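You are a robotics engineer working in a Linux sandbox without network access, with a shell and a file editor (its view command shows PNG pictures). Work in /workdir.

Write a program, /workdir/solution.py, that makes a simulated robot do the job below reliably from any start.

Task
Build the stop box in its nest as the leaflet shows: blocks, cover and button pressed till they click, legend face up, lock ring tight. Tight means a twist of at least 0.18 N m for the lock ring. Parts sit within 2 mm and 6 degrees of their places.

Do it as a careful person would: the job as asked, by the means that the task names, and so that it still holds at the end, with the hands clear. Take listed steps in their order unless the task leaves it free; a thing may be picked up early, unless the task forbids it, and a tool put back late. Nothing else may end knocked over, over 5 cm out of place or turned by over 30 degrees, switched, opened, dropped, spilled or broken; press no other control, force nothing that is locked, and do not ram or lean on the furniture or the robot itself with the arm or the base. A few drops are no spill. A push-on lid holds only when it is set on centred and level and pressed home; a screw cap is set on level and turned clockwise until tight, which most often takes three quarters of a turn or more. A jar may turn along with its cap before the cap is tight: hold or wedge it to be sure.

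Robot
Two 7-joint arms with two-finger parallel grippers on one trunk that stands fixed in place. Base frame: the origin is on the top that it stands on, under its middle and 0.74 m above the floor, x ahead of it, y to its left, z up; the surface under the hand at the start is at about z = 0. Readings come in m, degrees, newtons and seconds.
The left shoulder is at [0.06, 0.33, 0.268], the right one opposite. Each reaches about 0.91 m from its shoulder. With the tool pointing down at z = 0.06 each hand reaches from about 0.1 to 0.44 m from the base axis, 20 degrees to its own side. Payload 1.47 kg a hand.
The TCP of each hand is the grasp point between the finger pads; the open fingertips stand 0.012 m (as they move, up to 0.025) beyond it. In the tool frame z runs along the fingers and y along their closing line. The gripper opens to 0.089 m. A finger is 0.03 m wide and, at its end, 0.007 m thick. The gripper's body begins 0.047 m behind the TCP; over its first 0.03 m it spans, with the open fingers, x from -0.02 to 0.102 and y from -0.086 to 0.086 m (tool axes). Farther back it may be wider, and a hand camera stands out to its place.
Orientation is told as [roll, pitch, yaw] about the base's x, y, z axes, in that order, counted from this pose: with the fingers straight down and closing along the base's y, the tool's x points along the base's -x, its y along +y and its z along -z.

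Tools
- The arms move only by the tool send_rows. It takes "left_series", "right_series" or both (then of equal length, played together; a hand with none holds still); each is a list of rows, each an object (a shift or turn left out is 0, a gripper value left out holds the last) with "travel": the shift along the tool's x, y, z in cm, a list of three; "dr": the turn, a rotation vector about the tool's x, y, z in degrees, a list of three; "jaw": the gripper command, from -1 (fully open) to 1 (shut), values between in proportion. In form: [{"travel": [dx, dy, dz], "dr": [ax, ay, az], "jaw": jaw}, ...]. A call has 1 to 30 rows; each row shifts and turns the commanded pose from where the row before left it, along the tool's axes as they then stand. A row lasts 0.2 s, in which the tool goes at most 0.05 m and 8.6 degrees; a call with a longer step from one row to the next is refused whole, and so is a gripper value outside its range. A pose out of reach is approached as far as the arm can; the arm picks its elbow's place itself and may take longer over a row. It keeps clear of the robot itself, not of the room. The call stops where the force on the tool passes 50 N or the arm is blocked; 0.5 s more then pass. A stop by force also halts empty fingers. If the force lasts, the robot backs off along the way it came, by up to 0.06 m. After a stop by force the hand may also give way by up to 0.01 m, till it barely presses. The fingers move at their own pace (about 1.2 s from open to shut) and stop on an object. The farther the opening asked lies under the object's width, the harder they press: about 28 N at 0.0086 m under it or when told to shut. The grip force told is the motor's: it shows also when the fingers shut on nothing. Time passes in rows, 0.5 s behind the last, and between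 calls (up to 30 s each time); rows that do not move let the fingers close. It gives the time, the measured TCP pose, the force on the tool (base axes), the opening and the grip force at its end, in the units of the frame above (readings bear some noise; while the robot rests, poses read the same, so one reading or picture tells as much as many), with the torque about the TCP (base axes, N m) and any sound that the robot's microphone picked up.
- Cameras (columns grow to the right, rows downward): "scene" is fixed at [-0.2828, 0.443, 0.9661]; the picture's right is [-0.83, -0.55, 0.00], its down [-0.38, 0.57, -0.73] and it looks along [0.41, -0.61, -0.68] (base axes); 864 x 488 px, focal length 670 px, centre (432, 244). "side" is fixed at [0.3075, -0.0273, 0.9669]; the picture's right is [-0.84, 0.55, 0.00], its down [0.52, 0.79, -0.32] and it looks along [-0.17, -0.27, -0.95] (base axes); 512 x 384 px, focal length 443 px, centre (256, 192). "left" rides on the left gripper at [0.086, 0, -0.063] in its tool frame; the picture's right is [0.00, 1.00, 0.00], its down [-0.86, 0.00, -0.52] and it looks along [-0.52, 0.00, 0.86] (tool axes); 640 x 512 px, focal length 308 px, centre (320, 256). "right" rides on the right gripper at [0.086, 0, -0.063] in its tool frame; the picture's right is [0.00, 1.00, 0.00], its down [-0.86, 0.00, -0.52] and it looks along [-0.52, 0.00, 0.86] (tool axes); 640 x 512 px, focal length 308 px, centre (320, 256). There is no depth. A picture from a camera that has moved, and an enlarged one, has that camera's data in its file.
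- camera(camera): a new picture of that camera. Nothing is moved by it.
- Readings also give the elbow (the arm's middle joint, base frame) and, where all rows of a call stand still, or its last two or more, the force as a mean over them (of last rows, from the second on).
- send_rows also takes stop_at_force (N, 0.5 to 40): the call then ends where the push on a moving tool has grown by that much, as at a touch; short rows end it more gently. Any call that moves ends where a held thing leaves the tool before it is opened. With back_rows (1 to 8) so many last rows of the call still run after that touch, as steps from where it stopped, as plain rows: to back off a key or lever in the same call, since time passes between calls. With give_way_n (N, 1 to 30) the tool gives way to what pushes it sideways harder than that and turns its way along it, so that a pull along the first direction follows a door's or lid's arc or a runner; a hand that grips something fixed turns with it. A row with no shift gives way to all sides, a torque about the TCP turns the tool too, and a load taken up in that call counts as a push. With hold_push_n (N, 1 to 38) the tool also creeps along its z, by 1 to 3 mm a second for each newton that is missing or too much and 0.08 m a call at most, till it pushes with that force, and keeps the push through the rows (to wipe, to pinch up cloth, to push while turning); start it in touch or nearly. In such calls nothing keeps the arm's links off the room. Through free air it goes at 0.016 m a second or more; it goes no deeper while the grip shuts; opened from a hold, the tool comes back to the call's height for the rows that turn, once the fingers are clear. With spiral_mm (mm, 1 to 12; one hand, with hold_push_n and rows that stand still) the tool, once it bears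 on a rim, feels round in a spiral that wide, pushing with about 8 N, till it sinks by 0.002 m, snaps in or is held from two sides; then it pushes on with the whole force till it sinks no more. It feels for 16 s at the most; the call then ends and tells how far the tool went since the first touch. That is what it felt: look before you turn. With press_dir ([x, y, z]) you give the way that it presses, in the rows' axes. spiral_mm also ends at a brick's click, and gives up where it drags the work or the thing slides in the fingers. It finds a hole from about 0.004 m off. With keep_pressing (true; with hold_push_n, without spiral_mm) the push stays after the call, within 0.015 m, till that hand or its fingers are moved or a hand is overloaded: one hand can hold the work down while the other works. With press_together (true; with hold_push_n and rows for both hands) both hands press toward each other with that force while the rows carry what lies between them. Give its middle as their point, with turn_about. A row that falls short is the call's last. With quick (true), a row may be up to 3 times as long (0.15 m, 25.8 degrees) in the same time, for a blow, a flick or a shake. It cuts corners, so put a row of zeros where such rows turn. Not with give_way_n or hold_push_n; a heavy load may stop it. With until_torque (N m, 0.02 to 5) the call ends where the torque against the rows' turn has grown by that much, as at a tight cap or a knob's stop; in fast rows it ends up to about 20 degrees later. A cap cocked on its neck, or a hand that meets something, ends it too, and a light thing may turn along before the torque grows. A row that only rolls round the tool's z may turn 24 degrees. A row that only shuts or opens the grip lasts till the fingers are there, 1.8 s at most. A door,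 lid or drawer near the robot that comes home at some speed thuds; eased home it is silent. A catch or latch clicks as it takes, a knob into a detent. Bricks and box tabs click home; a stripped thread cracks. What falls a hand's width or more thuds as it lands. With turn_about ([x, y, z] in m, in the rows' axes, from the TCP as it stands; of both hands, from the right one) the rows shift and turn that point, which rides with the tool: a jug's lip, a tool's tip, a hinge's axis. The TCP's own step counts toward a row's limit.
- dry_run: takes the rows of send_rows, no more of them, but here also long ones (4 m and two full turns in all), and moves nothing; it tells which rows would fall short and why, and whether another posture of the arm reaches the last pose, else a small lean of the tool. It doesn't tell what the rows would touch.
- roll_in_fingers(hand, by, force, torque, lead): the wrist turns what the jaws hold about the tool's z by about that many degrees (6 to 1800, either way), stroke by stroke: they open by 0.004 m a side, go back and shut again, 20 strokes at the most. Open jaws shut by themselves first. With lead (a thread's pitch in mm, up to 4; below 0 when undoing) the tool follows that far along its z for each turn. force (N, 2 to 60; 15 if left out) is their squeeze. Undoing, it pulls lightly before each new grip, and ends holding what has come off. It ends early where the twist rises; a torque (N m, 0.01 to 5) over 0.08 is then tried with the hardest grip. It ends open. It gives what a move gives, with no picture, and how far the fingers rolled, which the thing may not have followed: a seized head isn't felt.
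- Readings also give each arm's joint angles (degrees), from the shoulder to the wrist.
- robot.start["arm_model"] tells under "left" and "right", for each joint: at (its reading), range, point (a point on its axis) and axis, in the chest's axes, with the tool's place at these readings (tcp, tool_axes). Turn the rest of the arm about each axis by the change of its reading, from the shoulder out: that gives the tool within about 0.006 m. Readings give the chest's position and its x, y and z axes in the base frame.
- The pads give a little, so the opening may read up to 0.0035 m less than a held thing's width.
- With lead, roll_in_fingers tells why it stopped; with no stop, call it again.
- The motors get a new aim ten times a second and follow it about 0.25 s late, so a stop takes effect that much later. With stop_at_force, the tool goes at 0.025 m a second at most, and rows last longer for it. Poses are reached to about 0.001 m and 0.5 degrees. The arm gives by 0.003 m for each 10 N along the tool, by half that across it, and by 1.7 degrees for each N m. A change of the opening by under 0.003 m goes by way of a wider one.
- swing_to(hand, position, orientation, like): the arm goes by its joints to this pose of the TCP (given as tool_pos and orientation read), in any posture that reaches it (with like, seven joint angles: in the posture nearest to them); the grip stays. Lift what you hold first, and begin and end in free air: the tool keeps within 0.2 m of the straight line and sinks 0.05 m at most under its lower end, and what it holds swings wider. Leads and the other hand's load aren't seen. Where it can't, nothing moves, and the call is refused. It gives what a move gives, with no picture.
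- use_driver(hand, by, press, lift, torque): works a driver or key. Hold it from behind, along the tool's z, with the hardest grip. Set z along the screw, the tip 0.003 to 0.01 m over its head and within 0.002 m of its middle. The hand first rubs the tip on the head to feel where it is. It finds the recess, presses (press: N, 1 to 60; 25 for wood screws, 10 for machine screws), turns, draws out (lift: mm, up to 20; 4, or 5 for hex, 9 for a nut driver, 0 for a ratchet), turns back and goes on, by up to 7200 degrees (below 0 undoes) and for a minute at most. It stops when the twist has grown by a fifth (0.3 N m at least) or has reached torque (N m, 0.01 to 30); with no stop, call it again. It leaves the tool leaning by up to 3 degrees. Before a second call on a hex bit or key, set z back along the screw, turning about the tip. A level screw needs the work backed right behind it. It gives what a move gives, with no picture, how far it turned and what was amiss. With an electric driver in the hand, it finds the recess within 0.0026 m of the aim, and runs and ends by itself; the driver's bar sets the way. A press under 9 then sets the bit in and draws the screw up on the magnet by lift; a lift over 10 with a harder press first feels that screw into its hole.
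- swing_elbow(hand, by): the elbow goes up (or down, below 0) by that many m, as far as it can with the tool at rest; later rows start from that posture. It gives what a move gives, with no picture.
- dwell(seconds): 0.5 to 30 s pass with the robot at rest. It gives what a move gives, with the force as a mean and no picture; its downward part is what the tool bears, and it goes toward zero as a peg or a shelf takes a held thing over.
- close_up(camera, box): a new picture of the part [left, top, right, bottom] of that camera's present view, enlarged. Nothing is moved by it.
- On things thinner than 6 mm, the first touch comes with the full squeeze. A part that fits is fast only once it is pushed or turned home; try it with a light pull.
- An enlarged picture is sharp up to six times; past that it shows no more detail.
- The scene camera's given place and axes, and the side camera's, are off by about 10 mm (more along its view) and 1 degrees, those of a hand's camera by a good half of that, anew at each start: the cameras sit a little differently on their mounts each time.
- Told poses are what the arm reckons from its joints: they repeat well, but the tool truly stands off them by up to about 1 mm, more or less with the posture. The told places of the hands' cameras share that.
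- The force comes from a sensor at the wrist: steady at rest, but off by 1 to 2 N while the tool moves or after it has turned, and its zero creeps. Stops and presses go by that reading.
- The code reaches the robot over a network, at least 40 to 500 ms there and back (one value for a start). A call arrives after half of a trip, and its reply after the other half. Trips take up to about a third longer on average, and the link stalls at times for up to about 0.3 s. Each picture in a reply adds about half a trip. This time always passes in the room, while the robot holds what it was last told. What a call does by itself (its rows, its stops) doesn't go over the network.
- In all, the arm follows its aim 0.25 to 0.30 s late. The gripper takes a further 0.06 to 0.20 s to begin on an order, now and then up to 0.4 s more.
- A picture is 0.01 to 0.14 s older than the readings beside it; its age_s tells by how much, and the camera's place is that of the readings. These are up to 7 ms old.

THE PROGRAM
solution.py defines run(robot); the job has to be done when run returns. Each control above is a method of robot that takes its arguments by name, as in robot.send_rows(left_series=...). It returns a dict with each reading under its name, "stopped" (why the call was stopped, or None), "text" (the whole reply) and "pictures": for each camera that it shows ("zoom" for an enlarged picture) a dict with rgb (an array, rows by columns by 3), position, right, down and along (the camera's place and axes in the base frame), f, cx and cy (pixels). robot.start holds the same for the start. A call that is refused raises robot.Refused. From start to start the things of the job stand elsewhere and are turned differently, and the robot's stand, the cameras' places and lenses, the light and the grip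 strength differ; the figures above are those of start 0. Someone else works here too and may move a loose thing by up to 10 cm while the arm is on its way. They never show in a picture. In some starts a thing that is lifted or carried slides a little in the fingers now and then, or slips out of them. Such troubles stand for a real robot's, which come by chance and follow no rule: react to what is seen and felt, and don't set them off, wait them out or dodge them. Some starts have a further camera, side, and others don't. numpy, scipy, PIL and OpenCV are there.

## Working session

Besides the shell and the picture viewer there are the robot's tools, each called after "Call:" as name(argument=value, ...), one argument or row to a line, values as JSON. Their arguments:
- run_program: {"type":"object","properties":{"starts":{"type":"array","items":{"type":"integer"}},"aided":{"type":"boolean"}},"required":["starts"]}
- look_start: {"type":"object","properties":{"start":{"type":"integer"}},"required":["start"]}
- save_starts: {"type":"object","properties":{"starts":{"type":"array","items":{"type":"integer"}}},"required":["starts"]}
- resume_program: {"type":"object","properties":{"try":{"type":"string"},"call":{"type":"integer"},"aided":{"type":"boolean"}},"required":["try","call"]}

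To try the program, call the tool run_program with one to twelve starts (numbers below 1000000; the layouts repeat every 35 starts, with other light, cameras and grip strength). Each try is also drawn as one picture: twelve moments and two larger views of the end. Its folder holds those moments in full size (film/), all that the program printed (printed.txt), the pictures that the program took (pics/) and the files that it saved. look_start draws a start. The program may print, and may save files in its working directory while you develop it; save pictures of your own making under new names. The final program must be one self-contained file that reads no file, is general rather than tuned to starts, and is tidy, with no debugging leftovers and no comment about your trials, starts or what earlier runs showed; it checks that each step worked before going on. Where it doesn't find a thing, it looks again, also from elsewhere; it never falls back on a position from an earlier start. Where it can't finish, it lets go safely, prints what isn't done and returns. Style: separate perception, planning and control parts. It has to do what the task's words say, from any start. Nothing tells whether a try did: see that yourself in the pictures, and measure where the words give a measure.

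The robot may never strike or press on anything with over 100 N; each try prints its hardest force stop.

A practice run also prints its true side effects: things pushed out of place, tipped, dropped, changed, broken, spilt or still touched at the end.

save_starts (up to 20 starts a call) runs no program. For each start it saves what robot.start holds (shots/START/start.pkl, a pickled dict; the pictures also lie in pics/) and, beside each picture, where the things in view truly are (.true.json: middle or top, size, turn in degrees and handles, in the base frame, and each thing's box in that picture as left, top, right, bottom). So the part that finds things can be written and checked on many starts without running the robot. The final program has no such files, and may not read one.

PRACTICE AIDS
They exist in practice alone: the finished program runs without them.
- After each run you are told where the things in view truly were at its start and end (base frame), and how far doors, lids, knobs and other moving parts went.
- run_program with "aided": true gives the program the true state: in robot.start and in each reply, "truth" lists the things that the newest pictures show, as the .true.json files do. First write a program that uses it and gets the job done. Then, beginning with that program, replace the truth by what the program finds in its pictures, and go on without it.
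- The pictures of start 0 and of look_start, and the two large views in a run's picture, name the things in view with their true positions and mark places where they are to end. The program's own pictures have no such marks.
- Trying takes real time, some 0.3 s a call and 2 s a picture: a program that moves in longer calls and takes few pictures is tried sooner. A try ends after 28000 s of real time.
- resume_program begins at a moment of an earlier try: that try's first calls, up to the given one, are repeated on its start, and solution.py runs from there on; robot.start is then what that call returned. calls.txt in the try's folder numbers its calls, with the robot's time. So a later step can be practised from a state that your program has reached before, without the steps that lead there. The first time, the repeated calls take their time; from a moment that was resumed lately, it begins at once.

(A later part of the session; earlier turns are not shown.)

View /workdir/runs/086_start359/film.png

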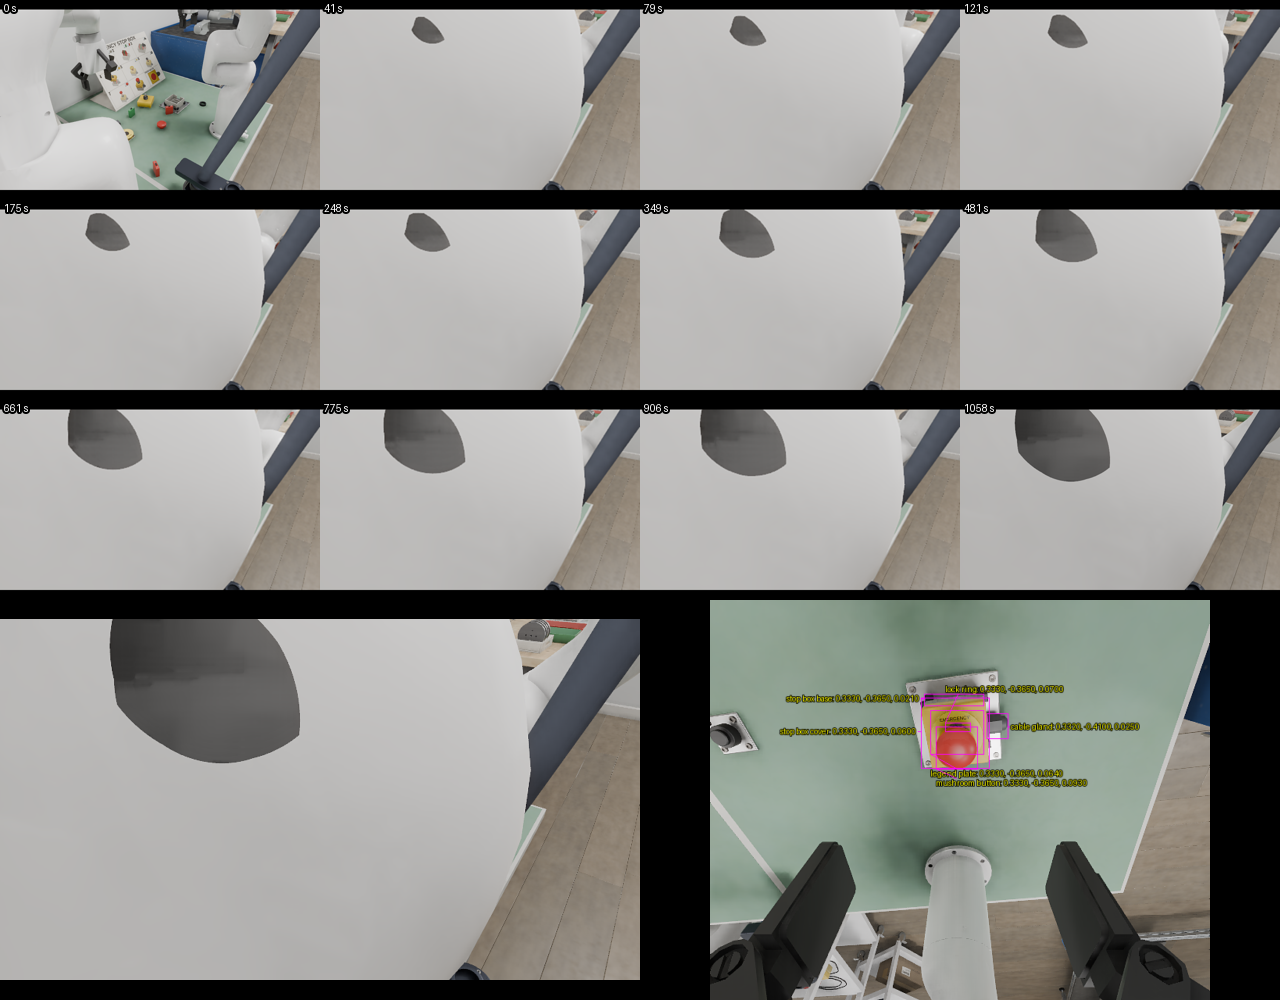

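View /tmp/blocks_check.png

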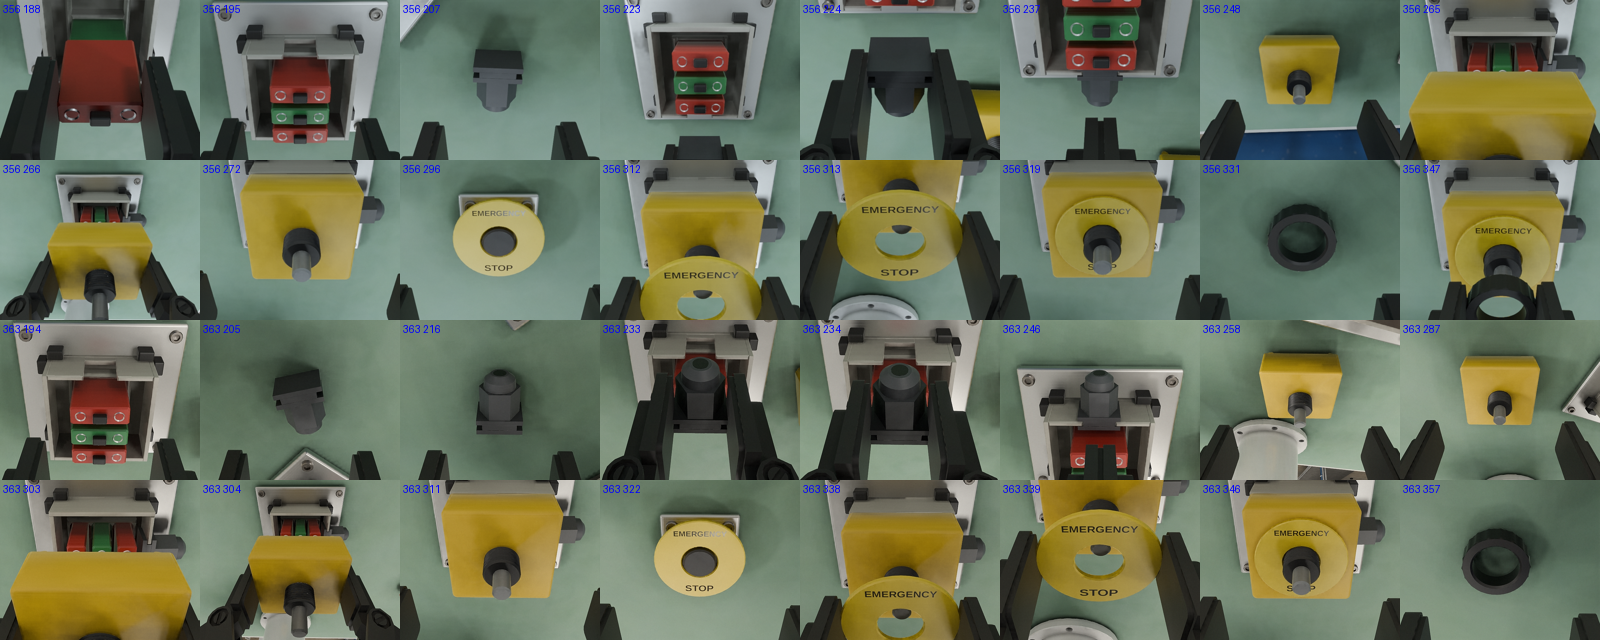

